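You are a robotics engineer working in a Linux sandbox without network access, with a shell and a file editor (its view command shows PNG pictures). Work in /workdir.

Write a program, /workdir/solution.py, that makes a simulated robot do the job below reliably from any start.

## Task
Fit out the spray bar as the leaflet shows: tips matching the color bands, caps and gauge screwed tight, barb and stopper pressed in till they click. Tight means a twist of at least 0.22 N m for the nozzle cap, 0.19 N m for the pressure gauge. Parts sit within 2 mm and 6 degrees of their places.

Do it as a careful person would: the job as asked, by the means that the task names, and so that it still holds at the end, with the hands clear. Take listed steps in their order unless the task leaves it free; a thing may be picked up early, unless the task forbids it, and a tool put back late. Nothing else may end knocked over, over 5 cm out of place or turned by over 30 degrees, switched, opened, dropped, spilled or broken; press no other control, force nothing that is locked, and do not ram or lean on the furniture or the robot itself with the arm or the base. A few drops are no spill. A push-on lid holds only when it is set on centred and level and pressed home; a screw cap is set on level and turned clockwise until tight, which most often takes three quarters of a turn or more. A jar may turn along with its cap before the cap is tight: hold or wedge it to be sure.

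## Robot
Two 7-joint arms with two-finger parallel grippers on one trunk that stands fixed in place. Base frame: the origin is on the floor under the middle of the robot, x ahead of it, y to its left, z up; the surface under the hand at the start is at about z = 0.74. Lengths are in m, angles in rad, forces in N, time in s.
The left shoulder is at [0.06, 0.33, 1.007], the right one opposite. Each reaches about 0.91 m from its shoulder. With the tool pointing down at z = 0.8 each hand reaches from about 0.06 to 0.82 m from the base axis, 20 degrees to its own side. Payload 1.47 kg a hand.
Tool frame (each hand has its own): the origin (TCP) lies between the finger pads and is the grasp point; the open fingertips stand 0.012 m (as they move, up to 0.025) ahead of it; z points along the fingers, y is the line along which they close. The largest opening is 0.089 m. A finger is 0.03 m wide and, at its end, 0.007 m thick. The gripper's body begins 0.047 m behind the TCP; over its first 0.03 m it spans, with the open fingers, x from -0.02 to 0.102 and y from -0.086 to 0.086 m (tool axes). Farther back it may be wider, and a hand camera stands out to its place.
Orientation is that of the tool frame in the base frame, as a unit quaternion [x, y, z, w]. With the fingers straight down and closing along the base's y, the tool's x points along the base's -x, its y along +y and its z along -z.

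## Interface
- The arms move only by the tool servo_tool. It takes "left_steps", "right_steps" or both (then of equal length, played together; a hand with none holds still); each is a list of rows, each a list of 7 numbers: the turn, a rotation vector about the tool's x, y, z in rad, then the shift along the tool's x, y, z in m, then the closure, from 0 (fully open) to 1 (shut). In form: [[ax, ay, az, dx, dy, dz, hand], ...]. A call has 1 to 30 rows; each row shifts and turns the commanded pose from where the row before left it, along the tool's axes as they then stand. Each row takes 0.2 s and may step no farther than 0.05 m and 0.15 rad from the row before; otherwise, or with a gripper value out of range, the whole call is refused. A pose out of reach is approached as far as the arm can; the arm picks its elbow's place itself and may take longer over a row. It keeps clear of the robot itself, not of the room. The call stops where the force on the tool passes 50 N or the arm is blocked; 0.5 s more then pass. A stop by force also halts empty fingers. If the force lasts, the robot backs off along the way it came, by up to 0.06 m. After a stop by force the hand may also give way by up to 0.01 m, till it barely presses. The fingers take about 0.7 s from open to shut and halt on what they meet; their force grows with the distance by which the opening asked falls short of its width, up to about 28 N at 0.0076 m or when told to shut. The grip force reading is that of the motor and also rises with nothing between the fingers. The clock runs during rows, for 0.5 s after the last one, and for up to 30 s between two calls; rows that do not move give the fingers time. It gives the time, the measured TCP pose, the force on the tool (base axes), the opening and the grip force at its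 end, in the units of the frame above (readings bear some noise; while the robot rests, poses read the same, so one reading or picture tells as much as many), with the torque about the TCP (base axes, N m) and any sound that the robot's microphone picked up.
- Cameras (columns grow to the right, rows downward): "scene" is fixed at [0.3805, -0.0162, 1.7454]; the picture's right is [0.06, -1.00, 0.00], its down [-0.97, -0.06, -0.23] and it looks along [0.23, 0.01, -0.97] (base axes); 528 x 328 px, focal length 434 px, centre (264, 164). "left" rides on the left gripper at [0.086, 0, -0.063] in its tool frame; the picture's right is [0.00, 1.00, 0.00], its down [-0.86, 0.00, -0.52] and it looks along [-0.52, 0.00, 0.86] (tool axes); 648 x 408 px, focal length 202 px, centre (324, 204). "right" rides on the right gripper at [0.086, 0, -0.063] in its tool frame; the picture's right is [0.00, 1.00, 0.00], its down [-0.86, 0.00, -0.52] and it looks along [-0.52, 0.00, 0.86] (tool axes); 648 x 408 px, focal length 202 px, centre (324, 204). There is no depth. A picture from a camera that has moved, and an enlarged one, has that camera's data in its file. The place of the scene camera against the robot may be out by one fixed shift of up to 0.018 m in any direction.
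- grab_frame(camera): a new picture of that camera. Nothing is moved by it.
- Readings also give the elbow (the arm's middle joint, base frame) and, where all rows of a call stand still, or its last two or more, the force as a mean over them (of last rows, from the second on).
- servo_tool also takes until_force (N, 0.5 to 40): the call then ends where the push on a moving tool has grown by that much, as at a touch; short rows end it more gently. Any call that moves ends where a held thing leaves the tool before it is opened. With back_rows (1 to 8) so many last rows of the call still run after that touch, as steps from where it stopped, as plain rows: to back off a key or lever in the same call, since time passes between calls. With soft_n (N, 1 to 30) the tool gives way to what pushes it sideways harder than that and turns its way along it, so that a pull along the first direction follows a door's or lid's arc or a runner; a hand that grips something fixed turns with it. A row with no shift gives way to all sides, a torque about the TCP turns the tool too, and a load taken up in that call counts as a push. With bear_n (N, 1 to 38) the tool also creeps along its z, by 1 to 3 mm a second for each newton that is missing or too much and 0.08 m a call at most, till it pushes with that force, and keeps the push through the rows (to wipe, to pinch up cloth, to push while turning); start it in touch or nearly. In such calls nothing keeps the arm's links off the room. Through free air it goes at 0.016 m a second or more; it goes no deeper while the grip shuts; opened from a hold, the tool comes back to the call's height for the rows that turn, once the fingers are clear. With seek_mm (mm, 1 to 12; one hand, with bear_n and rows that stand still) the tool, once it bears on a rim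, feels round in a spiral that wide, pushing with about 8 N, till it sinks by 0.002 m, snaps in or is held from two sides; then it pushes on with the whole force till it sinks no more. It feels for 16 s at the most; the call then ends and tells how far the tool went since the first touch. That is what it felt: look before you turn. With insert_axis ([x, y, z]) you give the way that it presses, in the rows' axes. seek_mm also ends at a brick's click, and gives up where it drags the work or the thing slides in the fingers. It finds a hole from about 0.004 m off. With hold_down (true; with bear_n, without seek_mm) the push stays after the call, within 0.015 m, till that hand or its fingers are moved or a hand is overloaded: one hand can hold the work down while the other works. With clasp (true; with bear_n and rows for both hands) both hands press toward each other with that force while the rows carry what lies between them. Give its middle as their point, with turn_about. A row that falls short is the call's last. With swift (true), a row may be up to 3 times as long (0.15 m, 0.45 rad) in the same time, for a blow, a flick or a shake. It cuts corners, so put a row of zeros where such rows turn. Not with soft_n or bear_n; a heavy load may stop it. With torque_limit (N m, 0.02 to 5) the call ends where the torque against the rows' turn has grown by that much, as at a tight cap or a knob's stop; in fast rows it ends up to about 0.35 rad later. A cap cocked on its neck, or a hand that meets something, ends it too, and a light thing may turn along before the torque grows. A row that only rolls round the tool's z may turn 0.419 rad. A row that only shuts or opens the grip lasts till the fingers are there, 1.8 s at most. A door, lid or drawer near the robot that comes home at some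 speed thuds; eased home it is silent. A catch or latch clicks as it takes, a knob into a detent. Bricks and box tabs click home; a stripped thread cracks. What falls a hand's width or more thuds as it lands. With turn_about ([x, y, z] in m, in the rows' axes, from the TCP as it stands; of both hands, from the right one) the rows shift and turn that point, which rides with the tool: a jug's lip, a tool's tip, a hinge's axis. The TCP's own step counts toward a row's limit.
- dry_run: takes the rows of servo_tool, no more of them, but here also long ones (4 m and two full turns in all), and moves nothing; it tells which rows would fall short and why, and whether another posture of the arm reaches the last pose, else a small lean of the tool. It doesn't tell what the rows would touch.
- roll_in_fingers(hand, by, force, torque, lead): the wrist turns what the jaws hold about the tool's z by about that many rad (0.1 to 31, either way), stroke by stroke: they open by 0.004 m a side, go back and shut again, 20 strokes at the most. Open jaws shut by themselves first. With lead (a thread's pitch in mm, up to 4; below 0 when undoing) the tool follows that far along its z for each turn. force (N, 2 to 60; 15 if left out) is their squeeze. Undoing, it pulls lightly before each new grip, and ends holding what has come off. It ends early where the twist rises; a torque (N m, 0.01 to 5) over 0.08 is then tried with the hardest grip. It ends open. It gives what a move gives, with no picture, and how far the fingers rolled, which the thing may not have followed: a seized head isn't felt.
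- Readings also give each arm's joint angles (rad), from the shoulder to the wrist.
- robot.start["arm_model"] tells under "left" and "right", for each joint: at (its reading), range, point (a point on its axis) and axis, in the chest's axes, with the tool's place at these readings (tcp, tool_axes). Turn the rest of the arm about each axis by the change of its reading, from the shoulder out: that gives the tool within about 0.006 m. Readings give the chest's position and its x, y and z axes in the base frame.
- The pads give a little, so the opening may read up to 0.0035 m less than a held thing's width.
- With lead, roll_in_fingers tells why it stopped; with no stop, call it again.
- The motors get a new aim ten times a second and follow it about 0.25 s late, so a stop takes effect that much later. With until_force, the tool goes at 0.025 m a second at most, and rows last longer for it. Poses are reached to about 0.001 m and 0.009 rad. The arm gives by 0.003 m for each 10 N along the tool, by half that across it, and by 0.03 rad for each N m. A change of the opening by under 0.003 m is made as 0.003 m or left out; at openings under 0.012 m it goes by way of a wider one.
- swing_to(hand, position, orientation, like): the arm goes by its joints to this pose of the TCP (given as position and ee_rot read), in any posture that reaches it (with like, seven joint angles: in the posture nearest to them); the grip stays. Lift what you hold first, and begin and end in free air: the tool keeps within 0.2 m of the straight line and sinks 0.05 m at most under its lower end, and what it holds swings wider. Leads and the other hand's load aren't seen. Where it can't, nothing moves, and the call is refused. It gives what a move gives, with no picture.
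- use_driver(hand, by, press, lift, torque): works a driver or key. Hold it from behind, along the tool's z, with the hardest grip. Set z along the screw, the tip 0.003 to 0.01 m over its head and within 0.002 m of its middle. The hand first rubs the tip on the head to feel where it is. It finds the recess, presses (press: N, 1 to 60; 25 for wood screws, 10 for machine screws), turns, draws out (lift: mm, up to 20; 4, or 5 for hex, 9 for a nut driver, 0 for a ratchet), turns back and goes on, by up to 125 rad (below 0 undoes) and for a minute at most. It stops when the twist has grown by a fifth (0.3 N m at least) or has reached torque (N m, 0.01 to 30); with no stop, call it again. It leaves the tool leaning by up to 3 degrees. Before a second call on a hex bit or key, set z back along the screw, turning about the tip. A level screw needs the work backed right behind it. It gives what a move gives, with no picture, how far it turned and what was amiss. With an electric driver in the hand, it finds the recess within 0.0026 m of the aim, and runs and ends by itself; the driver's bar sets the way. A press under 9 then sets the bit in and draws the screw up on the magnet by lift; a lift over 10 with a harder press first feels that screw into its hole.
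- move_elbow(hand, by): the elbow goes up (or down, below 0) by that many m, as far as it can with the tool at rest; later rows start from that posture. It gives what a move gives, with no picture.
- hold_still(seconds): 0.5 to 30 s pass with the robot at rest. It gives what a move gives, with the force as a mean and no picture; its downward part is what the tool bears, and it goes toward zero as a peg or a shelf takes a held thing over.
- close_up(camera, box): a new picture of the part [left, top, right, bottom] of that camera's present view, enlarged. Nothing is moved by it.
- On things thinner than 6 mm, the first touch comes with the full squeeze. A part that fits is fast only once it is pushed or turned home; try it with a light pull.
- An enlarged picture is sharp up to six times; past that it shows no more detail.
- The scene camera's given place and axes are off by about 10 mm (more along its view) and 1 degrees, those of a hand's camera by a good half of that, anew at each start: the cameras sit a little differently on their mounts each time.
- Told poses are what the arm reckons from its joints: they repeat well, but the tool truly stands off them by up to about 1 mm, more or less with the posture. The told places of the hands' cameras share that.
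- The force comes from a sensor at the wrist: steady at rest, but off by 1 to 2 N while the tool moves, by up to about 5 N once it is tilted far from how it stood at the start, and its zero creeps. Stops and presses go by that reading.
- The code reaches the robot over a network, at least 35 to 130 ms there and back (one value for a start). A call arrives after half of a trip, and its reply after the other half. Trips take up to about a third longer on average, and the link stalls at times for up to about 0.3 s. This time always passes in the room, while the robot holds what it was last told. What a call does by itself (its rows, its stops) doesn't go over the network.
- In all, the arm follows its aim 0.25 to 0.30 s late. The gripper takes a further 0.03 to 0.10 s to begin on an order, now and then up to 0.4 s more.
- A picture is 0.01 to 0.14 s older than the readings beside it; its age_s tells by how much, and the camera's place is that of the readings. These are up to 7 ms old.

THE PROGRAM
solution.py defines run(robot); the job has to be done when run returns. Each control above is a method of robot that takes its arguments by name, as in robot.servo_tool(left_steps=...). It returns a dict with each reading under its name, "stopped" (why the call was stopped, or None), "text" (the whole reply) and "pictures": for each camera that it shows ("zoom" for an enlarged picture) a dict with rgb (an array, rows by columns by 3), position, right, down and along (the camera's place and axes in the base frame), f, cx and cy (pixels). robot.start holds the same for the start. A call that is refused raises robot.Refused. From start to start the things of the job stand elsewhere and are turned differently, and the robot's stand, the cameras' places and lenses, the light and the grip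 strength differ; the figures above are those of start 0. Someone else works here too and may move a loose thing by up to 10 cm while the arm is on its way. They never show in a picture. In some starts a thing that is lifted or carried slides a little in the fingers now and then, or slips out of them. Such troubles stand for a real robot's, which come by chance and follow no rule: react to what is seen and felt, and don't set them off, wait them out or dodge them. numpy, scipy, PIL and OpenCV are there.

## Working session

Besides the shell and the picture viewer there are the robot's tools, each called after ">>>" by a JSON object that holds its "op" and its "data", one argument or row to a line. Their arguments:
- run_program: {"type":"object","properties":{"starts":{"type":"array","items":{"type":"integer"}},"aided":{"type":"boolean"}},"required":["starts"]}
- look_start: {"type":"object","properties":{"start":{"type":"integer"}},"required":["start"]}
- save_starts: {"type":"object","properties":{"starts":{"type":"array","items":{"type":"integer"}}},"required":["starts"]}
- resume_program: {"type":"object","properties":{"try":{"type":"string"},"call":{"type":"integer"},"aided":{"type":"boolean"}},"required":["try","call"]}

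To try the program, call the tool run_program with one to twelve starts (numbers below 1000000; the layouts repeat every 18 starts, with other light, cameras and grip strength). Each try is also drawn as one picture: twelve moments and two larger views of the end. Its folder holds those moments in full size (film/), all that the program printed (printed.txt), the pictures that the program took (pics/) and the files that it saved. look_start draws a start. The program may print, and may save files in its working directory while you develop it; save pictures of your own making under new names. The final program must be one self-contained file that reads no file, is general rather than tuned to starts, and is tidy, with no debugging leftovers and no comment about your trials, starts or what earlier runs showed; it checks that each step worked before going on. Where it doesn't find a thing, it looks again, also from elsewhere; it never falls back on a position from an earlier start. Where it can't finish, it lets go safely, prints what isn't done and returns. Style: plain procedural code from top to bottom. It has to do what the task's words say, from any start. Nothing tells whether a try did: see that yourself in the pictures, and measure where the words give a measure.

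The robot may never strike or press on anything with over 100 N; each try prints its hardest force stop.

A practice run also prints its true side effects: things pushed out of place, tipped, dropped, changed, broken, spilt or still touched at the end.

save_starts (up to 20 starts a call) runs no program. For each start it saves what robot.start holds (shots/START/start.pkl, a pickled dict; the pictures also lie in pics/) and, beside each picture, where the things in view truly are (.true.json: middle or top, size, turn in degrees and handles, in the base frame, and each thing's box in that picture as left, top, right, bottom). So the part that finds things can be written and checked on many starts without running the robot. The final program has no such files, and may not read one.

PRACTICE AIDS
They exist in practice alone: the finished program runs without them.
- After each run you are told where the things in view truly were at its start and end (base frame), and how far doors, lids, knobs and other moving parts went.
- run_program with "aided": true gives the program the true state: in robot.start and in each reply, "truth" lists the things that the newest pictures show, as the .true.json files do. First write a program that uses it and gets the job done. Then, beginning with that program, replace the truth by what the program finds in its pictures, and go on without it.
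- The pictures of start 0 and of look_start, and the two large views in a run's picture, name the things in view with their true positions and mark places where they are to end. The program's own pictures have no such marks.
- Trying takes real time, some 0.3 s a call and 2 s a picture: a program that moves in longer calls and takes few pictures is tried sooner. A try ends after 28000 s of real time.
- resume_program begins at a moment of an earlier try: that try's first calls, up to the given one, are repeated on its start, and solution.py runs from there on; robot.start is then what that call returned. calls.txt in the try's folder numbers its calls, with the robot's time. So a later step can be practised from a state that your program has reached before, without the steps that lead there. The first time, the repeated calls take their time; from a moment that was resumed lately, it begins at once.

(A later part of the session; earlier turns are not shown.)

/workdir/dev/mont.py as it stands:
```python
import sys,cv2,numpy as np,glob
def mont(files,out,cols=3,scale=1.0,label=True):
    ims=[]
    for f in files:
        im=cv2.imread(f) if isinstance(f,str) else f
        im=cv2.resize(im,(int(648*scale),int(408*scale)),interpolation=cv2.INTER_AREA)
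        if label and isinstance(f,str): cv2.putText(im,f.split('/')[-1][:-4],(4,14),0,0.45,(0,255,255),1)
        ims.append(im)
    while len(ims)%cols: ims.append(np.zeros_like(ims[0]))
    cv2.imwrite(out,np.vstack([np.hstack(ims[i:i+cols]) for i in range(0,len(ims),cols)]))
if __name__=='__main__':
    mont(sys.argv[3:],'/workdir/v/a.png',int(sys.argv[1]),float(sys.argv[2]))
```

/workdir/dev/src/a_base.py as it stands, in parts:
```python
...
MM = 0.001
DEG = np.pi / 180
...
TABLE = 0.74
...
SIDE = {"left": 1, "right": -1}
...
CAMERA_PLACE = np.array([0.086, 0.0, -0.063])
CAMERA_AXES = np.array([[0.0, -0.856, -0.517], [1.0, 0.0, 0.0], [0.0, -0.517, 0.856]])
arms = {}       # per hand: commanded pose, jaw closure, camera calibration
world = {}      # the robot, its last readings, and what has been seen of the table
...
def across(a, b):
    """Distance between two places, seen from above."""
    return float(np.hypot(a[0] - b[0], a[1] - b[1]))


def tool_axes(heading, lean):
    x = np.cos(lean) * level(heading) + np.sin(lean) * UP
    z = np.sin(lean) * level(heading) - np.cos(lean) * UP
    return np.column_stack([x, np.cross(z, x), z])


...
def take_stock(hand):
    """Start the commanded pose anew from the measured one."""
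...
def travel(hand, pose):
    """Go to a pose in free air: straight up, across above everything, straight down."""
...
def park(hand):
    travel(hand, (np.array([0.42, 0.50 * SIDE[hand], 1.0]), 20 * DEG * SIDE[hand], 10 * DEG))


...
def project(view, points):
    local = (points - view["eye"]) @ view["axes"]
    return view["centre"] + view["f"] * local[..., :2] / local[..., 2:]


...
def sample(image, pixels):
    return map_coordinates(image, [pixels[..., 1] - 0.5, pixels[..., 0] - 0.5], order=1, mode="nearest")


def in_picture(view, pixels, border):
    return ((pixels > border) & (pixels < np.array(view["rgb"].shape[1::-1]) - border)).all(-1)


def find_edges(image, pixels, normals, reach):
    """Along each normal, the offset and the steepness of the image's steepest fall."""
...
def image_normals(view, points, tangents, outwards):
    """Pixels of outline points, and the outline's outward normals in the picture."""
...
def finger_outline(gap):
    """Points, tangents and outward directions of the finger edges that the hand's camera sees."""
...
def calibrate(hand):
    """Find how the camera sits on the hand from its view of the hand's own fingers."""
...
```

View /workdir/v/a.png

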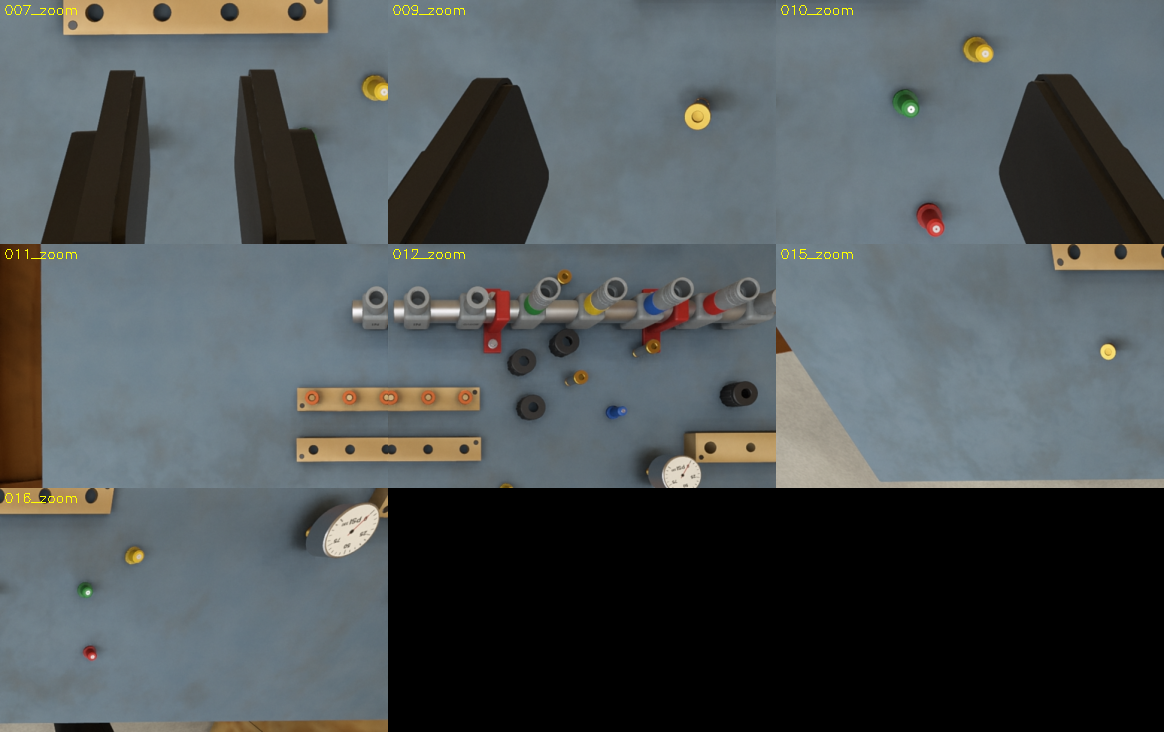

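```bash
cd /workdir && cat runs/009_start8/calls.txt | cut -c1-200 | head -40; cat runs/009_start8/pics/007_zoom.json; cat runs/009_start8/printed.txt
```

```text
1 6.6 s servo_tool
2 7.8 s servo_tool
3 14.6 s servo_tool
4 16.0 s servo_tool
5 16.0 s close_up
6 17.4 s servo_tool
7 17.5 s close_up
8 17.6 s close_up
9 17.9 s close_up
10 18.0 s close_up
11 20.2 s servo_tool
12 20.2 s close_up
13 20.3 s close_up
14 23.3 s servo_tool
15 26.5 s servo_tool
16 27.9 s servo_tool
17 28.0 s close_up
18 29.4 s servo_tool
19 29.4 s close_up
20 29.5 s close_up
21 29.8 s close_up
22 29.9 s close_up
23 32.0 s servo_tool
24 32.1 s close_up
25 32.2 s close_up
26 35.2 s servo_tool
{"position": [0.5821, 0.2006, 1.1179], "right": [0.0001, -1.0, 0.0031], "down": [-1.0, -0.0001, 0.0028], "along": [-0.0028, -0.0031, -1.0], "f": 808.2, "cx": 324.0, "cy": 0.0, "age_s": 0.1}left False [-6.8  0.3  8.3] [-0.33  0.12  0.27] [ 0.115 -0.265  0.178  2.363 -0.208  0.527  0.454] [-0.105 -0.412 -0.307  2.377 -0.134  0.991  0.014]
right True [-3.4 -1.1  1.4] [ 0.14  0.19 -0.22] [ 0.459 -0.26  -0.15   2.353 -0.368  0.557  0.565] [ 0.23  -0.476 -0.593  2.368 -0.312  1.023  0.162]
```

```bash
cd /workdir && cat > dev/src/z_log.py <<'EOF'


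# ================= DEV ONLY =================
import pickle as _pk, time as _time, traceback as _tb
_LOG=[]; _VIEWS=[]; _NP=[0]; _NOTES=[]
_ask=ask
def ask(control, **a):
    r=_ask(control, **a)
    rec={k:v for k,v in r.items() if k not in('pictures',)}
    rec['_pics']={c:{k:v for k,v in p.items() if k!='rgb'} for c,p in (r.get('pictures') or {}).items()}
    if rec['_pics']: rec['_n']=_NP[0]; _NP[0]+=1
    _LOG.append((control,a,rec)); return r
_take_view=take_view
def take_view(hand, box):
    v=_take_view(hand, box)
    import sys
    f=sys._getframe(1); names=[]
    while f and len(names)<4: names.append(f.f_code.co_name); f=f.f_back
    v['n']=_NP[0]-1
    _VIEWS.append(dict({k:x for k,x in v.items() if k!='rgb'},call=len(_LOG),stack=names))
    return v
def _dump(robot):
    st={k:v for k,v in robot.start.items() if k!='pictures'}
    st['pictures']={c:{k:v for k,v in p.items() if k!='rgb'} for c,p in (robot.start.get('pictures') or {}).items()}
    _pk.dump(dict(log=_LOG,views=_VIEWS,start=st,notes=_NOTES,arms=arms),open('log.pkl','wb'))
_run=run
def run(robot):
    try: _run(robot)
    except Exception: print(_tb.format_exc())
    finally: _dump(robot)
EOF
cat > dev/e8.py <<'EOF'
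def look_down(hand, x, y, h=0.40, lean=13.5*DEG, heading=0.):
    place=np.array([x,y,TABLE+h])-tool_axes(heading,lean)@CAMERA_PLACE
    travel(hand,(place,heading,lean))
    return take_view(hand,(134,0,514,239))
def run(robot):
    world.update(robot=robot, readings=robot.start)
    for hand in SIDE:
        arms[hand] = {"heading": -np.pi*SIDE[hand], "closure": 0.0, "eye": CAMERA_PLACE, "eye_axes": CAMERA_AXES}
        take_stock(hand)
    park('right'); 
    for hand in ('left','right'):
        s=SIDE[hand]
        travel(hand,(np.array([0.45,0.35*s,1.02]),0.,20*DEG))
        ok=calibrate(hand)
        print(hand,ok,((arms[hand]['eye']-CAMERA_PLACE)*1000).round(1),np.degrees(Rotation.from_matrix(arms[hand]['eye_axes']@CAMERA_AXES.T).as_rotvec()).round(2))
        pts=[(0.46,0.3*s),(0.74,0.3*s)]+([(0.74,0.),(0.46,0.)] if s<0 else [])
        for x,y in pts: look_down(hand,x,y,0.38)
        park(hand)
EOF
cat > dev/lg.py <<'EOF'
import pickle,glob,cv2,numpy as np,json,os,sys
def rundir(n):
    return sorted(glob.glob('/workdir/runs/%03d_*'%n))[0] if isinstance(n,int) else n
def load(n):
    d=rundir(n); L=pickle.load(open(d+'/log.pkl','rb'))
    fs=[f for f in sorted(glob.glob(d+'/pics/*.png'),key=lambda f:int(os.path.basename(f).split('_')[0])) if not os.path.basename(f).startswith('000_')]
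    L['files']=fs; L['dir']=d; L['k']=int(d.split('start')[-1].split('_')[0])
    return L
def view(L,i):
    v=dict(L['views'][i]); v['rgb']=cv2.imread(L['files'][v['n']])[...,::-1].astype(np.float32); return v
def bgr(v): return np.ascontiguousarray(np.clip(v['rgb'],0,255)[...,::-1].astype('u1'))
def truth(k):
    T={}
    for c in ('scene','left','right'):
        t=json.load(open('/workdir/shots/%d/pics/000_%s.true.json'%(k%18,c)))
        for e in (t if isinstance(t,list) else t['things']):
            p=e.get('middle',e.get('top')); T[(e['name'],tuple(p))]=e
    return list(T.values())
EOF
head -c 600 shots/3/pics/000_scene.true.json; cat dev/src/a_base.py dev/e8.py dev/src/z_log.py > solution.py
```

```text
{"time_s": 0.0, "things": [{"name": "tip strainer", "centre": [0.44, 0.059, 0.753], "size": [0.019, 0.019, 0.027], "yaw": 179.0, "tilt": 0, "foot_top_z": [0.74, 0.767], "box": [185, 284, 196, 300]}, {"name": "tip gasket", "centre": [0.59, 0.12, 0.757], "size": [0.019, 0.018, 0.004], "yaw": -90.0, "tilt": 0, "foot_top_z": [0.755, 0.759], "box": [123, 253, 133, 261]}, {"name": "green spray tip", "centre": [0.635, -0.416, 0.75], "size": [0.019, 0.019, 0.02], "yaw": -43.0, "tilt": 0, "foot_top_z": [0.74, 0.76], "box": [318, 165, 325, 174]}, {"name": "tip strainer", "centre": [0.58, -0.141, 0.753],
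```

>>> {"op": "run_program", "data": {
  "starts": [1,2,3,8,11,12]
}}

```text
start 1: the program ran to its end; ended at 46 s after 28 calls; force stops 0; side effects: none; picture: runs/010_start1/film.png
truly, at the start (base frame, m): tip strainer middle [0.46, 0.206, 0.753], turned -135.0 degrees; tip gasket middle [0.59, 0.27, 0.757], turned -90.0 degrees; green spray tip middle [0.668, -0.299, 0.75], turned 133.0 degrees; tip strainer middle [0.455, 0.393, 0.753], turned -94.0 degrees; tip gasket middle [0.59, 0.22, 0.757], turned -90.0 degrees; yellow spray tip middle [0.596, -0.002, 0.75], turned -78.0 degrees; tip strainer middle [0.443, 0.025, 0.753], turned -95.0 degrees; tip gasket middle [0.587, 0.145, 0.748], turned -94.0 degrees; blue spray tip middle [0.485, 0.022, 0.75], turned 100.0 degrees; tip strainer middle [0.603, -0.179, 0.753], turned 138.0 degrees; tip gasket middle [0.59, 0.12, 0.757], turned -90.0 degrees; red spray tip middle [0.627, -0.284, 0.75], turned -70.0 degrees; nozzle cap middle [0.735, -0.22, 0.749], turned -162.0 degrees; nozzle cap middle [0.67, 0.281, 0.749], turned 33.0 degrees; nozzle cap middle [0.38, -0.194, 0.749], turned -102.0 degrees; nozzle cap middle [0.47, -0.055, 0.749], turned -165.0 degrees
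truly, at the end (base frame, m): tip strainer middle [0.46, 0.206, 0.753], turned -135.0 degrees; tip gasket middle [0.59, 0.27, 0.757], turned -90.0 degrees; green spray tip middle [0.668, -0.299, 0.75], turned 133.0 degrees; tip strainer middle [0.455, 0.393, 0.753], turned -94.0 degrees; tip gasket middle [0.59, 0.22, 0.757], turned -90.0 degrees; yellow spray tip middle [0.596, -0.002, 0.75], turned -78.0 degrees; tip strainer middle [0.443, 0.025, 0.753], turned -95.0 degrees; tip gasket middle [0.587, 0.145, 0.748], turned -94.0 degrees; blue spray tip middle [0.485, 0.022, 0.75], turned 100.0 degrees; tip strainer middle [0.603, -0.179, 0.753], turned 138.0 degrees; tip gasket middle [0.59, 0.12, 0.757], turned -90.0 degrees; red spray tip middle [0.627, -0.284, 0.75], turned -70.0 degrees; nozzle cap middle [0.735, -0.22, 0.749], turned -162.0 degrees; nozzle cap middle [0.67, 0.281, 0.749], turned 33.0 degrees; nozzle cap middle [0.38, -0.194, 0.749], turned -102.0 degrees; nozzle cap middle [0.47, -0.055, 0.749], turned -165.0 degrees
left True [ 4.8  1.9 -7.3] [0.05 0.16 0.5 ]
right True [-2.5 -6.8  3.9] [-0.36 -0.62 -0.02]

start 2: the program ran to its end; ended at 45 s after 28 calls; force stops 0; side effects: none; picture: runs/010_start2/film.png
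truly, at the start (base frame, m): tip strainer middle [0.428, -0.003, 0.753], turned -140.0 degrees; tip gasket middle [0.64, 0.22, 0.757], turned -90.0 degrees; green spray tip middle [0.595, -0.093, 0.75], turned 56.0 degrees; tip strainer middle [0.603, 0.133, 0.753], turned -91.0 degrees; tip gasket middle [0.64, 0.17, 0.757], turned -90.0 degrees; yellow spray tip middle [0.609, 0.343, 0.75], turned 11.0 degrees; tip strainer middle [0.498, 0.175, 0.753], turned -131.0 degrees; tip gasket middle [0.64, 0.12, 0.757], turned -90.0 degrees; blue spray tip middle [0.607, -0.015, 0.75], turned -178.0 degrees; tip strainer middle [0.769, 0.184, 0.753], turned 23.0 degrees; tip gasket middle [0.64, 0.07, 0.757], turned -90.0 degrees; red spray tip middle [0.646, -0.075, 0.75], turned 79.0 degrees; nozzle cap middle [0.519, -0.2, 0.749], turned -18.0 degrees; nozzle cap middle [0.689, -0.276, 0.749], turned -79.0 degrees; nozzle cap middle [0.617, -0.227, 0.749], turned -43.0 degrees; nozzle cap middle [0.48, -0.388, 0.749], turned 149.0 degrees
truly, at the end (base frame, m): tip strainer middle [0.428, -0.003, 0.753], turned -140.0 degrees; tip gasket middle [0.64, 0.22, 0.757], turned -90.0 degrees; green spray tip middle [0.595, -0.093, 0.75], turned 56.0 degrees; tip strainer middle [0.603, 0.133, 0.753], turned -91.0 degrees; tip gasket middle [0.64, 0.17, 0.757], turned -90.0 degrees; yellow spray tip middle [0.609, 0.343, 0.75], turned 11.0 degrees; tip strainer middle [0.498, 0.175, 0.753], turned -131.0 degrees; tip gasket middle [0.64, 0.12, 0.757], turned -90.0 degrees; blue spray tip middle [0.607, -0.015, 0.75], turned -178.0 degrees; tip strainer middle [0.769, 0.184, 0.753], turned 23.0 degrees; tip gasket middle [0.64, 0.07, 0.757], turned -90.0 degrees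; red spray tip middle [0.646, -0.075, 0.75], turned 79.0 degrees; nozzle cap middle [0.519, -0.2, 0.749], turned -18.0 degrees; nozzle cap middle [0.689, -0.276, 0.749], turned -79.0 degrees; nozzle cap middle [0.617, -0.227, 0.749], turned -43.0 degrees; nozzle cap middle [0.48, -0.388, 0.749], turned 149.0 degrees
left True [ 7.7 -5.7 -2.8] [0.76 1.03 0.48]
right True [-2.7 -2.9 -0.8] [-0.8   0.5  -0.32]

start 3: the program ran to its end; ended at 47 s after 28 calls; force stops 0; side effects: none; picture: runs/010_start3/film.png
truly, at the start (base frame, m): tip strainer middle [0.44, 0.059, 0.753], turned 179.0 degrees; tip gasket middle [0.59, 0.12, 0.757], turned -90.0 degrees; green spray tip middle [0.635, -0.416, 0.75], turned -43.0 degrees; tip strainer middle [0.58, -0.141, 0.753], turned 83.0 degrees; tip gasket middle [0.595, 0.087, 0.748], turned -89.0 degrees; yellow spray tip middle [0.37, -0.054, 0.75], turned 148.0 degrees; tip strainer middle [0.649, -0.216, 0.753], turned 147.0 degrees; tip gasket middle [0.59, 0.02, 0.757], turned -90.0 degrees; blue spray tip middle [0.662, -0.124, 0.75], turned 64.0 degrees; tip strainer middle [0.437, -0.361, 0.753], turned -60.0 degrees; tip gasket middle [0.591, -0.043, 0.753], turned -102.0 degrees; red spray tip middle [0.449, -0.178, 0.75], turned 133.0 degrees; nozzle cap middle [0.732, 0.137, 0.749], turned 24.0 degrees; nozzle cap middle [0.657, -0.363, 0.749], turned -63.0 degrees; nozzle cap middle [0.678, -0.519, 0.749], turned -93.0 degrees; nozzle cap middle [0.519, -0.175, 0.749], turned -166.0 degrees
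truly, at the end (base frame, m): tip strainer middle [0.44, 0.059, 0.753], turned 179.0 degrees; tip gasket middle [0.59, 0.12, 0.757], turned -90.0 degrees; green spray tip middle [0.635, -0.416, 0.75], turned -43.0 degrees; tip strainer middle [0.58, -0.141, 0.753], turned 83.0 degrees; tip gasket middle [0.595, 0.087, 0.748], turned -89.0 degrees; yellow spray tip middle [0.37, -0.054, 0.75], turned 148.0 degrees; tip strainer middle [0.649, -0.216, 0.753], turned 147.0 degrees; tip gasket middle [0.59, 0.02, 0.757], turned -90.0 degrees; blue spray tip middle [0.662, -0.124, 0.75], turned 64.0 degrees; tip strainer middle [0.437, -0.361, 0.753], turned -60.0 degrees; tip gasket middle [0.591, -0.043, 0.753], turned -102.0 degrees; red spray tip middle [0.449, -0.178, 0.75], turned 133.0 degrees; nozzle cap middle [0.732, 0.137, 0.749], turned 24.0 degrees; nozzle cap middle [0.657, -0.363, 0.749], turned -63.0 degrees; nozzle cap middle [0.678, -0.519, 0.749], turned -93.0 degrees; nozzle cap middle [0.519, -0.175, 0.749], turned -166.0 degrees
left False [ 2.5 -5.9  8. ] [0.05 0.12 0.51]
right False [-1.2 -1.8  6.4] [-0.52 -0.09  0.35]

start 8: the program ran to its end; ended at 46 s after 28 calls; force stops 0; side effects: none; picture: runs/010_start8/film.png
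truly, at the start (base frame, m): tip strainer middle [0.47, 0.239, 0.753], turned 96.0 degrees; tip gasket middle [0.64, 0.27, 0.757], turned -90.0 degrees; green spray tip middle [0.472, 0.113, 0.75], turned 144.0 degrees; tip strainer middle [0.665, -0.031, 0.753], turned -53.0 degrees; tip gasket middle [0.64, 0.22, 0.757], turned -90.0 degrees; yellow spray tip middle [0.512, 0.059, 0.75], turned -19.0 degrees; tip strainer middle [0.797, -0.01, 0.753], turned 180.0 degrees; tip gasket middle [0.64, 0.17, 0.757], turned -90.0 degrees; blue spray tip middle [0.621, -0.093, 0.75], turned 109.0 degrees; tip strainer middle [0.705, -0.128, 0.753], turned -31.0 degrees; tip gasket middle [0.64, 0.12, 0.757], turned -90.0 degrees; red spray tip middle [0.385, 0.096, 0.75], turned 26.0 degrees; nozzle cap middle [0.689, 0.04, 0.749], turned -127.0 degrees; nozzle cap middle [0.716, -0.019, 0.749], turned 95.0 degrees; nozzle cap middle [0.644, -0.265, 0.749], turned -51.0 degrees; nozzle cap middle [0.627, 0.028, 0.749], turned -59.0 degrees
truly, at the end (base frame, m): tip strainer middle [0.47, 0.239, 0.753], turned 96.0 degrees; tip gasket middle [0.64, 0.27, 0.757], turned -90.0 degrees; green spray tip middle [0.472, 0.113, 0.75], turned 144.0 degrees; tip strainer middle [0.665, -0.031, 0.753], turned -53.0 degrees; tip gasket middle [0.64, 0.22, 0.757], turned -90.0 degrees; yellow spray tip middle [0.512, 0.059, 0.75], turned -19.0 degrees; tip strainer middle [0.797, -0.01, 0.753], turned 180.0 degrees; tip gasket middle [0.64, 0.17, 0.757], turned -90.0 degrees; blue spray tip middle [0.621, -0.093, 0.75], turned 109.0 degrees; tip strainer middle [0.705, -0.128, 0.753], turned -31.0 degrees; tip gasket middle [0.64, 0.12, 0.757], turned -90.0 degrees; red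 spray tip middle [0.385, 0.096, 0.75], turned 26.0 degrees; nozzle cap middle [0.689, 0.04, 0.749], turned -127.0 degrees; nozzle cap middle [0.716, -0.019, 0.749], turned 95.0 degrees; nozzle cap middle [0.644, -0.265, 0.749], turned -51.0 degrees; nozzle cap middle [0.627, 0.028, 0.749], turned -59.0 degrees
left False [-7.2  0.4  7.7] [-0.41  0.49  0.37]
right True [-4.  -1.7  0.8] [-0.01  0.62 -0.5 ]

start 11: the program ran to its end; ended at 47 s after 28 calls; force stops 0; side effects: none; picture: runs/010_start11/film.png
truly, at the start (base frame, m): tip strainer middle [0.795, 0.074, 0.753], turned 107.0 degrees; tip gasket middle [0.59, 0.32, 0.757], turned -90.0 degrees; green spray tip middle [0.64, 0.248, 0.75], turned 41.0 degrees; tip strainer middle [0.367, 0.166, 0.753], turned 13.0 degrees; tip gasket middle [0.586, 0.293, 0.748], turned -82.0 degrees; yellow spray tip middle [0.361, 0.075, 0.75], turned 153.0 degrees; tip strainer middle [0.401, 0.292, 0.753], turned -95.0 degrees; tip gasket middle [0.598, 0.236, 0.748], turned -97.0 degrees; blue spray tip middle [0.495, -0.032, 0.75], turned -100.0 degrees; tip strainer middle [0.646, 0.185, 0.753], turned -36.0 degrees; tip gasket middle [0.59, 0.17, 0.757], turned -90.0 degrees; red spray tip middle [0.621, -0.021, 0.75], turned -172.0 degrees; nozzle cap middle [0.574, -0.115, 0.749], turned 80.0 degrees; nozzle cap middle [0.628, -0.226, 0.749], turned -103.0 degrees; nozzle cap middle [0.616, -0.365, 0.749], turned 129.0 degrees; nozzle cap middle [0.613, -0.285, 0.749], turned -100.0 degrees
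truly, at the end (base frame, m): tip strainer middle [0.795, 0.074, 0.753], turned 107.0 degrees; tip gasket middle [0.59, 0.32, 0.757], turned -90.0 degrees; green spray tip middle [0.64, 0.248, 0.75], turned 41.0 degrees; tip strainer middle [0.367, 0.166, 0.753], turned 13.0 degrees; tip gasket middle [0.586, 0.293, 0.748], turned -82.0 degrees; yellow spray tip middle [0.361, 0.075, 0.75], turned 153.0 degrees; tip strainer middle [0.401, 0.292, 0.753], turned -95.0 degrees; tip gasket middle [0.598, 0.236, 0.748], turned -97.0 degrees; blue spray tip middle [0.495, -0.032, 0.75], turned -100.0 degrees; tip strainer middle [0.646, 0.185, 0.753], turned -36.0 degrees; tip gasket middle [0.59, 0.17, 0.757], turned -90.0 degrees; red spray tip middle [0.621, -0.021, 0.75], turned -172.0 degrees; nozzle cap middle [0.574, -0.115, 0.749], turned 80.0 degrees; nozzle cap middle [0.628, -0.226, 0.749], turned -103.0 degrees; nozzle cap middle [0.616, -0.365, 0.749], turned 129.0 degrees; nozzle cap middle [0.613, -0.285, 0.749], turned -100.0 degrees
left True [-3.6 -3.6  3. ] [ 0.44  0.04 -0.44]
right True [-9.4 -1.1  2.2] [-0.94  0.21 -0.39]

start 12: the program ran to its end; ended at 46 s after 28 calls; force stops 0; side effects: none; picture: runs/010_start12/film.png
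truly, at the start (base frame, m): tip strainer middle [0.768, 0.416, 0.753], turned -150.0 degrees; tip gasket middle [0.69, 0.32, 0.757], turned -89.0 degrees; green spray tip middle [0.606, 0.069, 0.75], turned -104.0 degrees; tip strainer middle [0.763, 0.288, 0.753], turned -106.0 degrees; tip gasket middle [0.69, 0.27, 0.757], turned -90.0 degrees; yellow spray tip middle [0.779, 0.062, 0.75], turned 36.0 degrees; tip strainer middle [0.672, 0.06, 0.753], turned -120.0 degrees; tip gasket middle [0.69, 0.22, 0.757], turned -90.0 degrees; blue spray tip middle [0.445, -0.189, 0.75], turned 155.0 degrees; tip strainer middle [0.737, 0.369, 0.753], turned -34.0 degrees; tip gasket middle [0.69, 0.17, 0.757], turned -90.0 degrees; red spray tip middle [0.618, -0.067, 0.75], turned 141.0 degrees; nozzle cap middle [0.713, -0.219, 0.749], turned -31.0 degrees; nozzle cap middle [0.446, 0.164, 0.749], turned 85.0 degrees; nozzle cap middle [0.49, -0.069, 0.749], turned -76.0 degrees; nozzle cap middle [0.702, -0.049, 0.749], turned 153.0 degrees
truly, at the end (base frame, m): tip strainer middle [0.768, 0.416, 0.753], turned -150.0 degrees; tip gasket middle [0.69, 0.32, 0.757], turned -89.0 degrees; green spray tip middle [0.606, 0.069, 0.75], turned -104.0 degrees; tip strainer middle [0.763, 0.288, 0.753], turned -106.0 degrees; tip gasket middle [0.69, 0.27, 0.757], turned -90.0 degrees; yellow spray tip middle [0.779, 0.062, 0.75], turned 36.0 degrees; tip strainer middle [0.672, 0.06, 0.753], turned -120.0 degrees; tip gasket middle [0.69, 0.22, 0.757], turned -90.0 degrees; blue spray tip middle [0.445, -0.189, 0.75], turned 155.0 degrees; tip strainer middle [0.737, 0.369, 0.753], turned -34.0 degrees; tip gasket middle [0.69, 0.17, 0.757], turned -90.0 degrees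; red spray tip middle [0.618, -0.067, 0.75], turned 141.0 degrees; nozzle cap middle [0.713, -0.219, 0.749], turned -31.0 degrees; nozzle cap middle [0.446, 0.164, 0.749], turned 85.0 degrees; nozzle cap middle [0.49, -0.069, 0.749], turned -76.0 degrees; nozzle cap middle [0.702, -0.049, 0.749], turned 153.0 degrees
left False [3.  1.1 3.3] [0.34 0.11 0.29]
right True [-10.5  -0.9   8.1] [ 0.05  0.23 -0.48]
```

```bash
cd /workdir && sed -i "s/p=e.get('middle',e.get('top'))/p=e['centre']/" dev/lg.py && cat > dev/t1.py <<'EOF'
import sys; sys.path.insert(0,'/workdir/dev')
from lg import *; from mont import mont
ims=[]
for k in (3,12):
    L=load('/workdir/runs/010_start%d'%k)
    S=[i for i,v in enumerate(L['views']) if v['stack'][0]=='look_down']
    ims+=[bgr(view(L,S[i])) for i in (1,4,3,0,5,2)]
mont(ims,'/workdir/v/a.png',3,0.8)
EOF
python3 dev/t1.py
```

```text
(no output)
```

View /workdir/v/a.png

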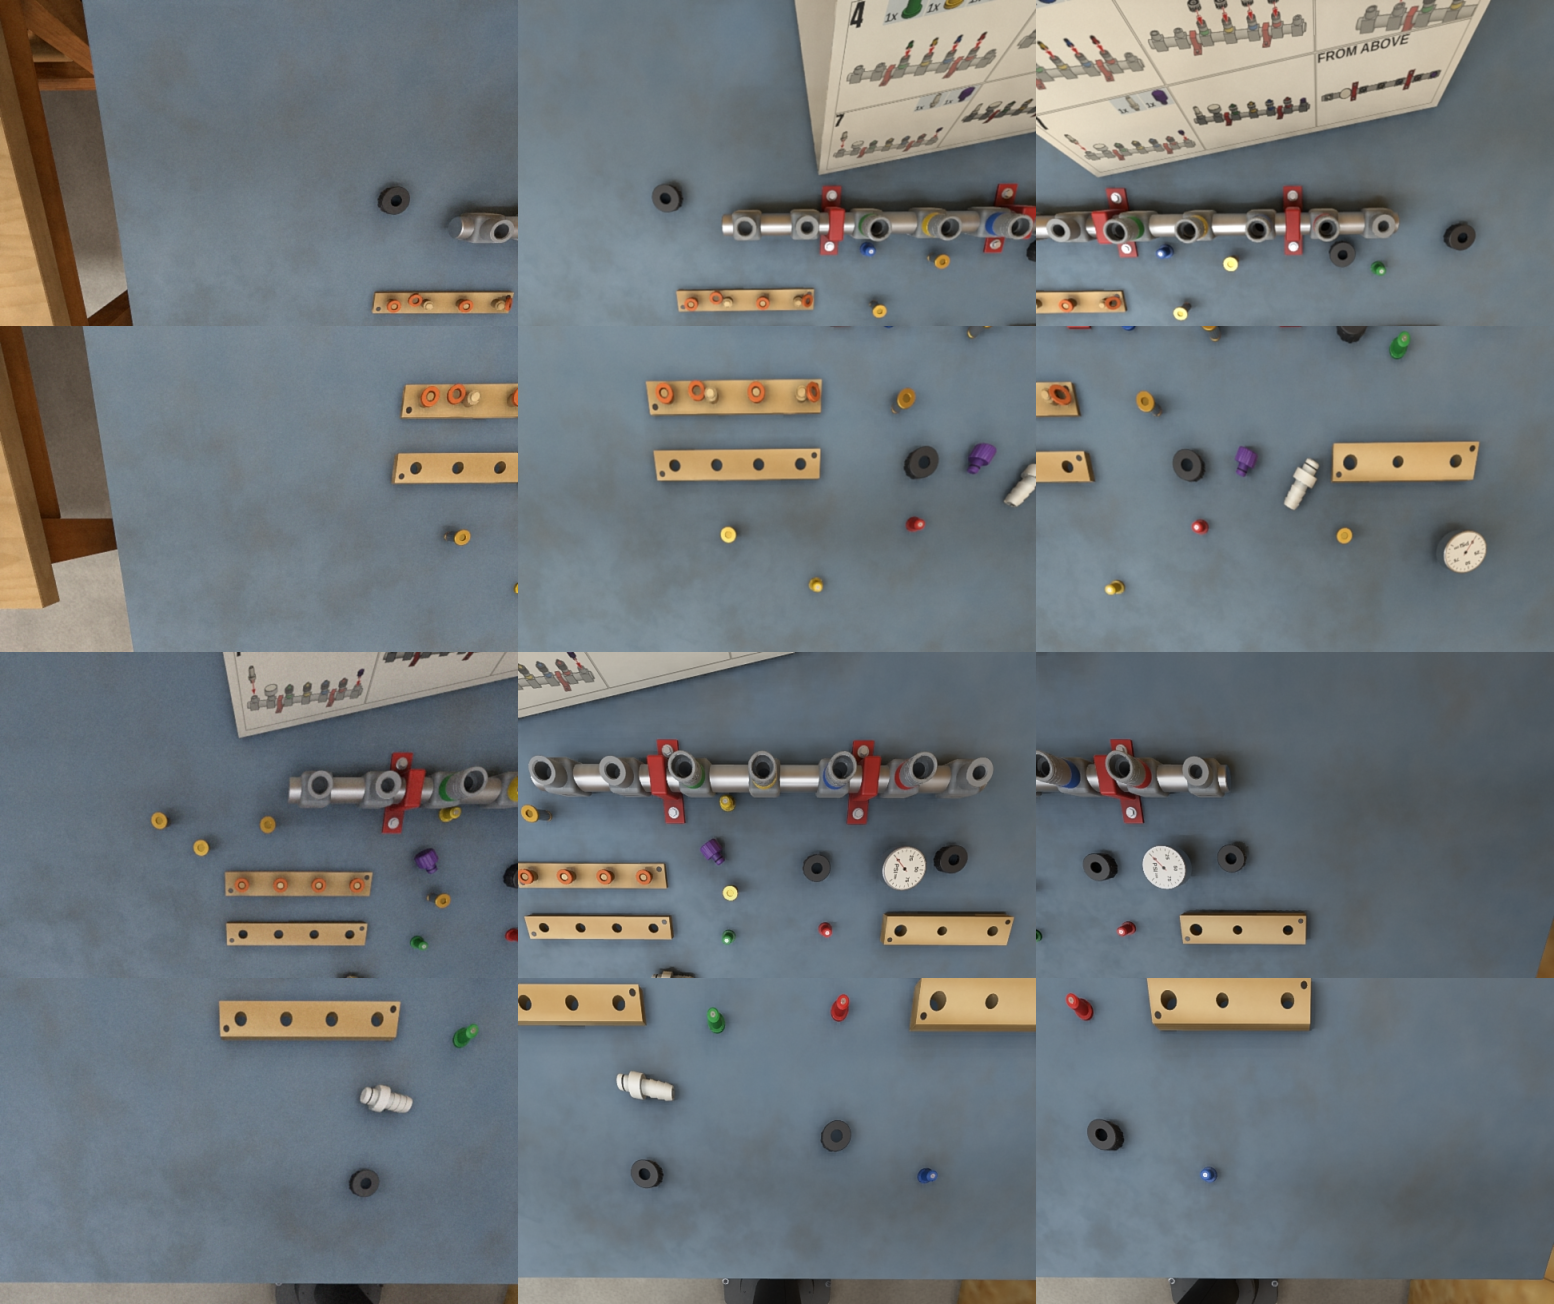

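```bash
cd /workdir && cat > dev/t2.py <<'EOF'
import sys; sys.path.insert(0,'/workdir/dev')
from lg import *; from mont import mont
exec(open('/workdir/dev/src/a_base.py').read())
ims=[]
for k in (1,3,8,12):
    L=load('/workdir/runs/010_start%d'%k)
    for hand in SIDE:
        vs=[view(L,i) for i,v in enumerate(L['views']) if 'calibrate' in v['stack'] and v['hand']==hand]
        a=L['arms'][hand]; out=[]
        for v in vs:
            w=dict(v,eye=a['eye'],axes=a['eye_axes'])
            dark=-v['rgb'][...,2]/np.percentile(v['rgb'][...,2],75)
            o=finger_outline(v['opening']); px,n=image_normals(w,*o); m,s=find_edges(dark,px,n,3)
            idx=np.cumsum([0,14,18,12,6]*1+[14,18,12,6])
            vis=in_picture(w,px,4)
            out.append(' '.join('%5.2f/%.2f'%(np.median(m[i:j]),np.median(s[i:j])) for i,j in zip(idx,idx[1:]) if vis[i:j].mean()>0.5))
            if (k,hand) in((3,'left'),(8,'left')):
                im=bgr(v)
                for p in px: cv2.circle(im,(int(p[0]*16-8),int(p[1]*16-8)),12,(0,0,255),-1,cv2.LINE_AA,4)
                ims.append(im)
        print(k,hand,[v['opening'] for v in vs][:2]); print('   ',out[0]); print('   ',out[1],'|',out[2])
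mont(ims,'/workdir/v/a.png',3,0.8)
EOF
python3 dev/t2.py
```

```text
1 left [0.0199, 0.0883]
     0.24/0.22  0.33/0.24  0.69/0.30 -0.06/0.27  0.23/0.19  0.36/0.22  0.51/0.28 -0.09/0.25
     0.12/0.26  0.30/0.28  0.60/0.29 -0.14/0.27 |  0.17/0.24  0.19/0.25  0.95/0.29 -0.22/0.25
1 right [0.0196, 0.0887]
    -0.14/0.19 -0.02/0.19  0.52/0.26 -0.11/0.23 -0.30/0.17 -0.09/0.18  1.48/0.21 -0.31/0.17
     0.56/0.25  0.36/0.26 -0.13/0.23 |  0.53/0.21  0.38/0.24 -0.36/0.21
3 left [0.0196, 0.0888]
    -0.30/0.21  1.30/0.29 -0.49/0.25 -0.32/0.21  1.78/0.28 -0.55/0.25
     0.39/0.31  0.17/0.32 -0.09/0.30 |  0.60/0.27  0.41/0.28 -0.69/0.25
3 right [0.02, 0.0888]
     0.07/0.20  1.23/0.28 -0.21/0.24  0.10/0.16  1.08/0.23 -0.21/0.19
     0.26/0.27  1.10/0.27 -0.47/0.24 |  0.23/0.24  0.90/0.26 -0.33/0.23
8 left [0.0199, 0.0888]
    -0.04/0.21 -0.24/0.21  0.19/0.27 -0.06/0.23 -0.74/0.21 -0.08/0.21  3.30/0.00 -0.88/0.23
     0.20/0.27  0.33/0.28 -0.19/0.27 |  0.62/0.24  0.03/0.26 -2.39/0.22
8 right [0.0199, 0.0888]
    -0.29/0.21  0.17/0.21  1.97/0.26 -0.58/0.25 -0.07/0.16 -0.05/0.18  0.62/0.21 -0.10/0.20
     0.51/0.26 -1.40/0.01  0.17/0.25 -1.62/0.22 |  0.26/0.22  0.75/0.09  0.36/0.24 -0.21/0.19
12 left [0.0199, 0.0887]
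    -0.27/0.22  0.25/0.26 -0.05/0.26  0.03/0.19  2.37/0.26 -0.09/0.25
     0.28/0.30 -0.03/0.30  0.01/0.24 | -1.37/0.01  0.44/0.17 -0.13/0.24
12 right [0.0196, 0.0883]
     0.16/0.26  0.62/0.19  2.15/0.33 -0.39/0.28  0.32/0.19  0.32/0.14  0.28/0.26  0.10/0.24
     0.38/0.31  0.07/0.31 -1.61/0.27 |  0.11/0.24  0.27/0.27 -0.51/0.24
```

View /workdir/v/a.png

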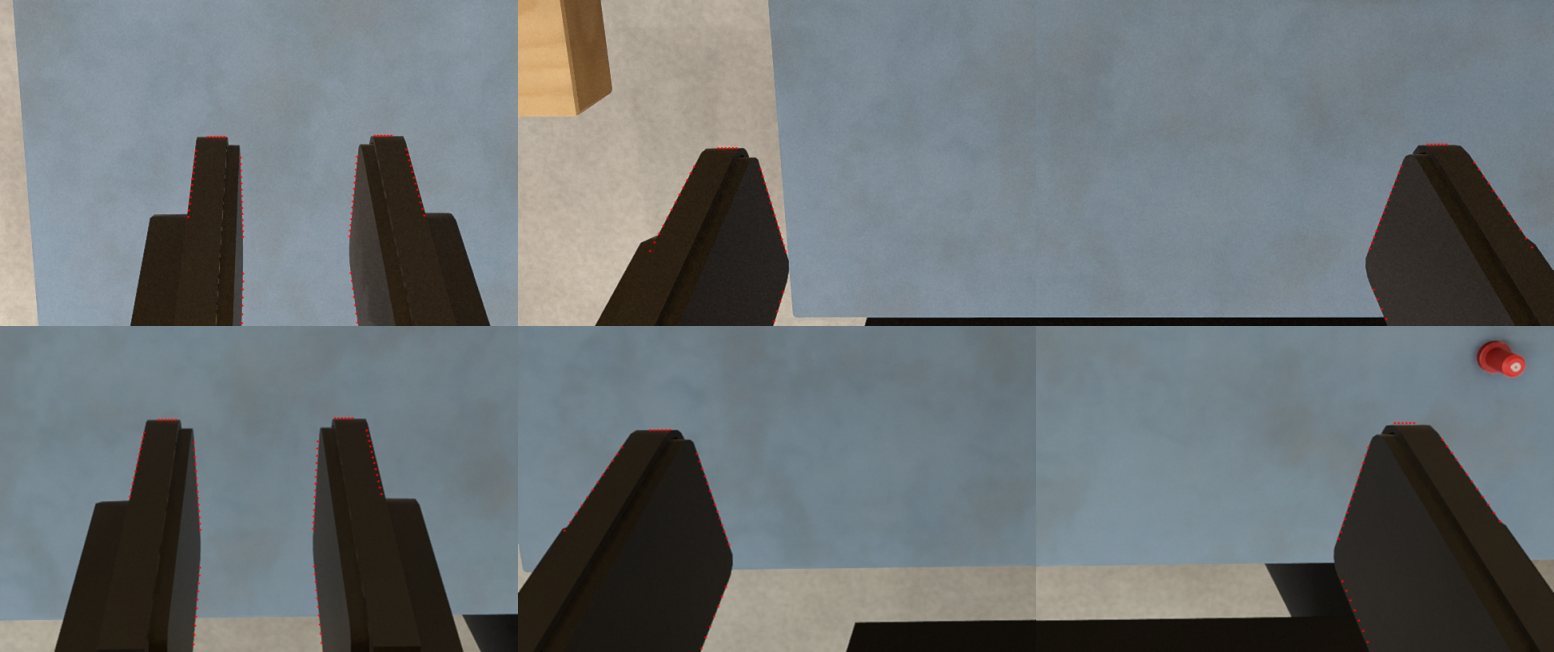

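```bash
cd /workdir && cat > dev/t3.py <<'EOF'
import sys; sys.path.insert(0,'/workdir/dev')
from lg import *; from mont import mont
exec(open('/workdir/dev/src/a_base.py').read())
import collections
S=collections.defaultdict(list); crops=[]
for k in (1,2,3,8,11,12):
    L=load('/workdir/runs/010_start%d'%k)
    vs=[view(L,i) for i,v in enumerate(L['views']) if v['stack'][0]=='look_down']
    T=truth(k); print(k,len(T),[np.median(v['rgb'][100:300,150:500].reshape(-1,3),0).astype(int).tolist() for v in vs[::2]])
    for v in vs:
        tab=np.median(v['rgb'][100:300,150:500].reshape(-1,3),0)
        lg_=np.log((cv2.GaussianBlur(v['rgb'],(0,0),0.7)+6)/(tab+6))
        for t in T:
            c=np.array(t['centre']); n=t['name']
            if across(c,v['eye'])>0.17: continue
            r,z={'tip strainer':(6.5,0.7666),'tip gasket':(7.4,c[2]+.002),'nozzle cap':(11,0.757)}.get(n,(6,0.752))
            a=np.linspace(0,6.28,16)
            p=project(v,np.c_[c[0]+r*MM*np.cos(a),c[1]+r*MM*np.sin(a),np.full(16,z)])
            if not in_picture(v,p,5).all(): continue
            l=np.stack([sample(lg_[...,i],p) for i in range(3)],1)
            S[n].append(np.median(np.c_[l[:,0]-l[:,1],l[:,2]-l[:,1],l.mean(1)],0))
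for n,s in S.items():
    s=np.array(s); print('%-18s'%n,len(s),*[np.percentile(s[:,i],[0,10,50,90,100]).round(2) for i in range(3)])
EOF
python3 dev/t3.py
```

```text
1 16 [[98, 111, 121], [127, 141, 146], [109, 117, 124]]
2 16 [[121, 146, 164], [111, 122, 133], [99, 108, 118]]
3 16 [[114, 126, 134], [104, 116, 121], [108, 118, 122]]
8 16 [[106, 119, 126], [103, 112, 115], [98, 106, 108]]
11 16 [[117, 142, 163], [101, 118, 130], [88, 103, 116]]
12 16 [[105, 119, 131], [103, 116, 127], [89, 96, 104]]
tip strainer       21 [0.08 0.16 0.29 0.39 0.42] [-0.97 -0.93 -0.8  -0.66 -0.37] [-0.09 -0.05  0.28  0.54  0.73]
tip gasket         26 [0.54 0.56 0.65 0.73 0.74] [-0.66 -0.64 -0.55 -0.51 -0.49] [-0.18 -0.07 -0.    0.12  0.22]
nozzle cap         26 [0.08 0.09 0.11 0.15 0.18] [-0.11 -0.1  -0.07 -0.04 -0.03] [-0.68 -0.57 -0.35 -0.1  -0.06]
red spray tip      7 [0.83 0.87 1.01 1.06 1.07] [-0.11 -0.11 -0.09 -0.08 -0.05] [-0.43 -0.4  -0.21 -0.07 -0.03]
green spray tip    7 [-0.68 -0.62 -0.47 -0.38 -0.36] [-0.71 -0.68 -0.55 -0.46 -0.45] [-0.53 -0.47 -0.39 -0.11 -0.02]
yellow spray tip   8 [0.18 0.21 0.26 0.29 0.3 ] [-1.18 -1.06 -0.95 -0.78 -0.69] [-0.16 -0.11 -0.    0.13  0.14]
blue spray tip     7 [-0.39 -0.37 -0.24 -0.19 -0.18] [0.32 0.34 0.39 0.48 0.51] [-0.36 -0.33 -0.27 -0.07  0.01]
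```

```bash
cd /workdir && cat > dev/t4.py <<'EOF'
import sys; sys.path.insert(0,'/workdir/dev')
from lg import *; from mont import mont
exec(open('/workdir/dev/src/a_base.py').read())
ims=[]
for k,j in ((8,4),(2,5),(11,4),(1,2)):
    L=load('/workdir/runs/010_start%d'%k)
    vs=[view(L,i) for i,v in enumerate(L['views']) if v['stack'][0]=='look_down']
    v=vs[j]
    l=np.log(cv2.GaussianBlur(v['rgb'],(0,0),0.7)+6)
    small=cv2.resize(np.clip(v['rgb'],0,255).astype('u1'),None,fx=.25,fy=.25,interpolation=cv2.INTER_AREA)
    bg=cv2.resize(cv2.medianBlur(small,45),(648,408)).astype('f4')
    l-=np.log(bg+6)
    a=l[...,0]-l[...,1]; b=l[...,2]-l[...,1]; m=l.mean(2)
    ims+=[bgr(v),np.clip(128+300*np.dstack([b,-(a+b)/2,a]),0,255).astype('u1'),cv2.applyColorMap(np.clip(128+150*m,0,255).astype('u1'),cv2.COLORMAP_JET)]
mont(ims,'/workdir/v/a.png',3,0.8)
EOF
python3 dev/t4.py
```

```text
(no output)
```

View /workdir/v/a.png

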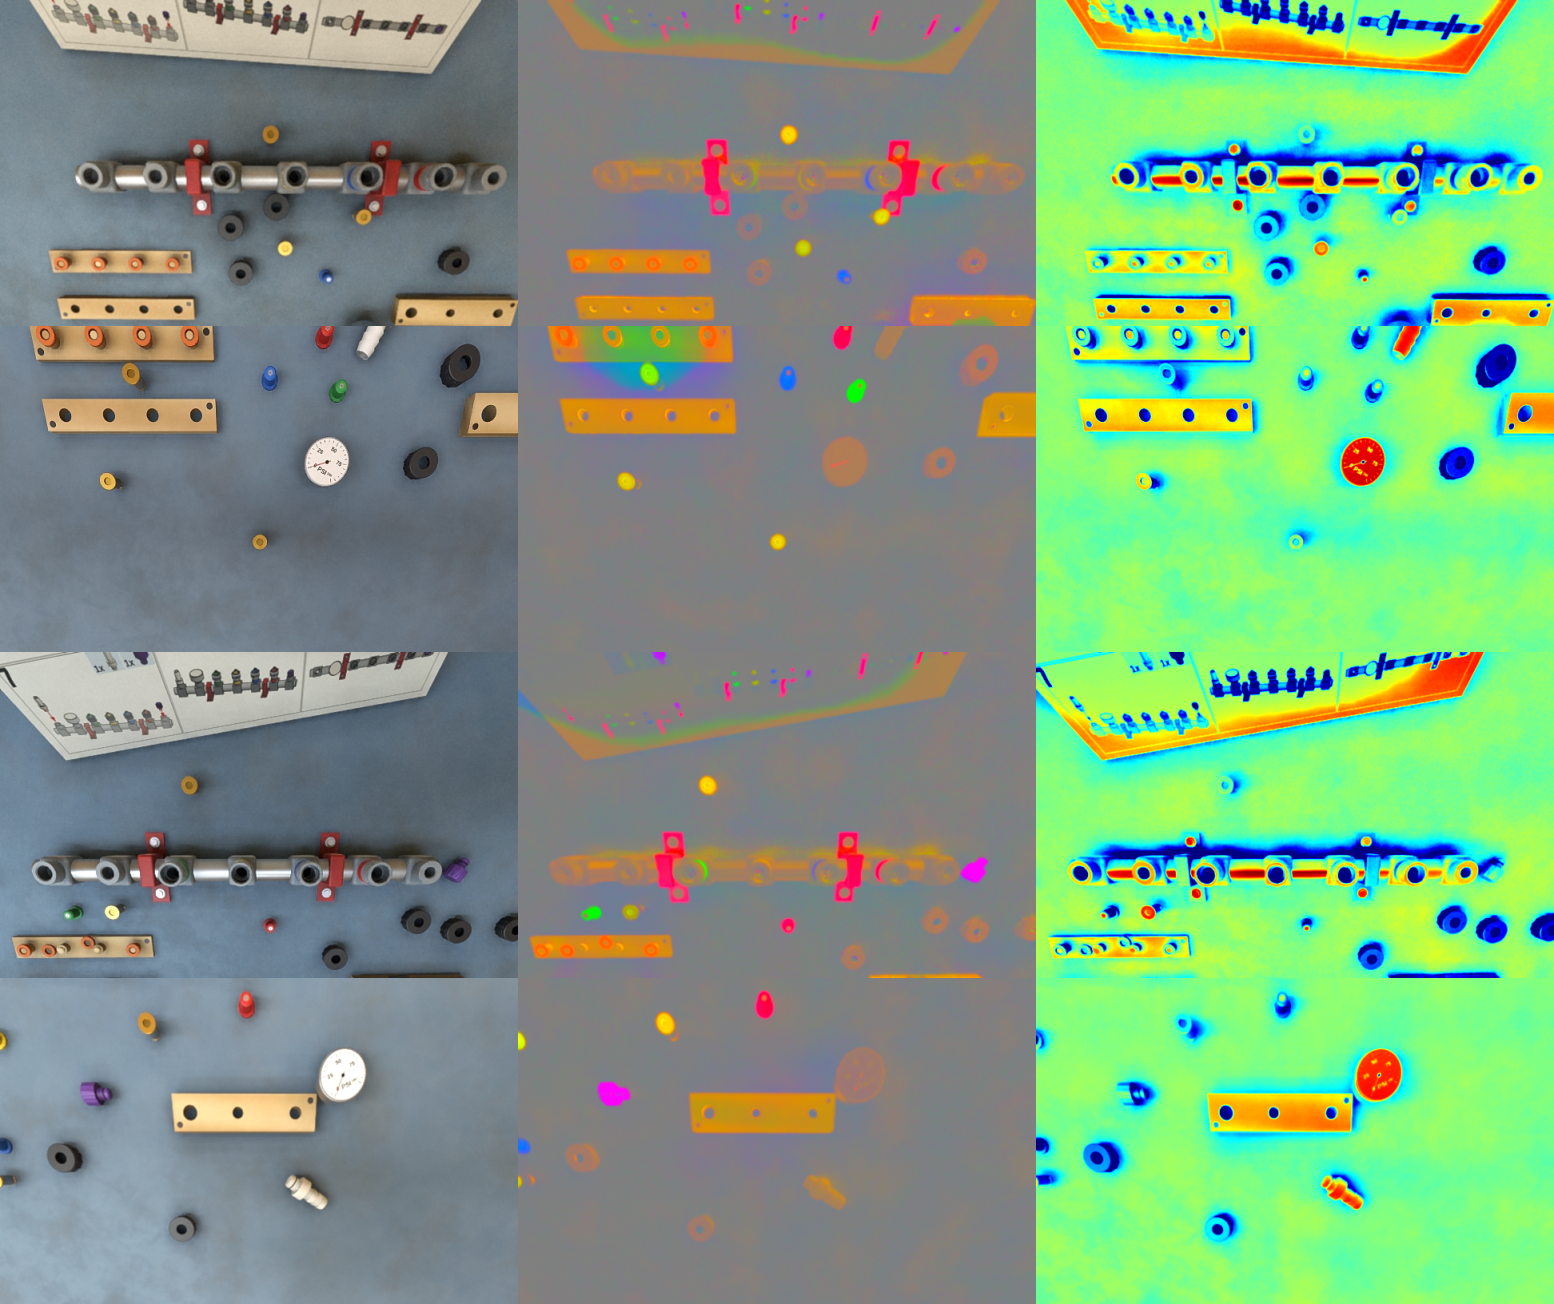

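```bash
cd /workdir && cat runs/003_start0/pics/012_zoom.json; python3 - <<'EOF'
import pickle,numpy as np
L=pickle.load(open('/workdir/runs/003_start0/log.pkl','rb'))
print(type(L),len(L))
for i,e in enumerate(L):
    print(i,{k:(np.round(v,3).tolist() if k in('position','along') else round(v) if k=='f' else '') for k,v in e.items() if k in('position','along','f')} if isinstance(e,dict) else type(e))
EOF
python3 dev/mont.py 3 0.6 runs/003_start0/pics/*zoom.png
```

```text
{"position": [0.2927, 0.0307, 0.8801], "right": [0.0047, 1.0, -0.0005], "down": [0.4821, -0.0018, 0.8761], "along": [0.8761, -0.0044, -0.4821], "f": 808.2, "cx": 324.0, "cy": 304.0, "age_s": 0.049}<class 'list'> 9
0 <class 'tuple'>
1 <class 'tuple'>
2 <class 'tuple'>
3 <class 'tuple'>
4 <class 'tuple'>
5 <class 'tuple'>
6 <class 'tuple'>
7 <class 'tuple'>
8 <class 'tuple'>
```

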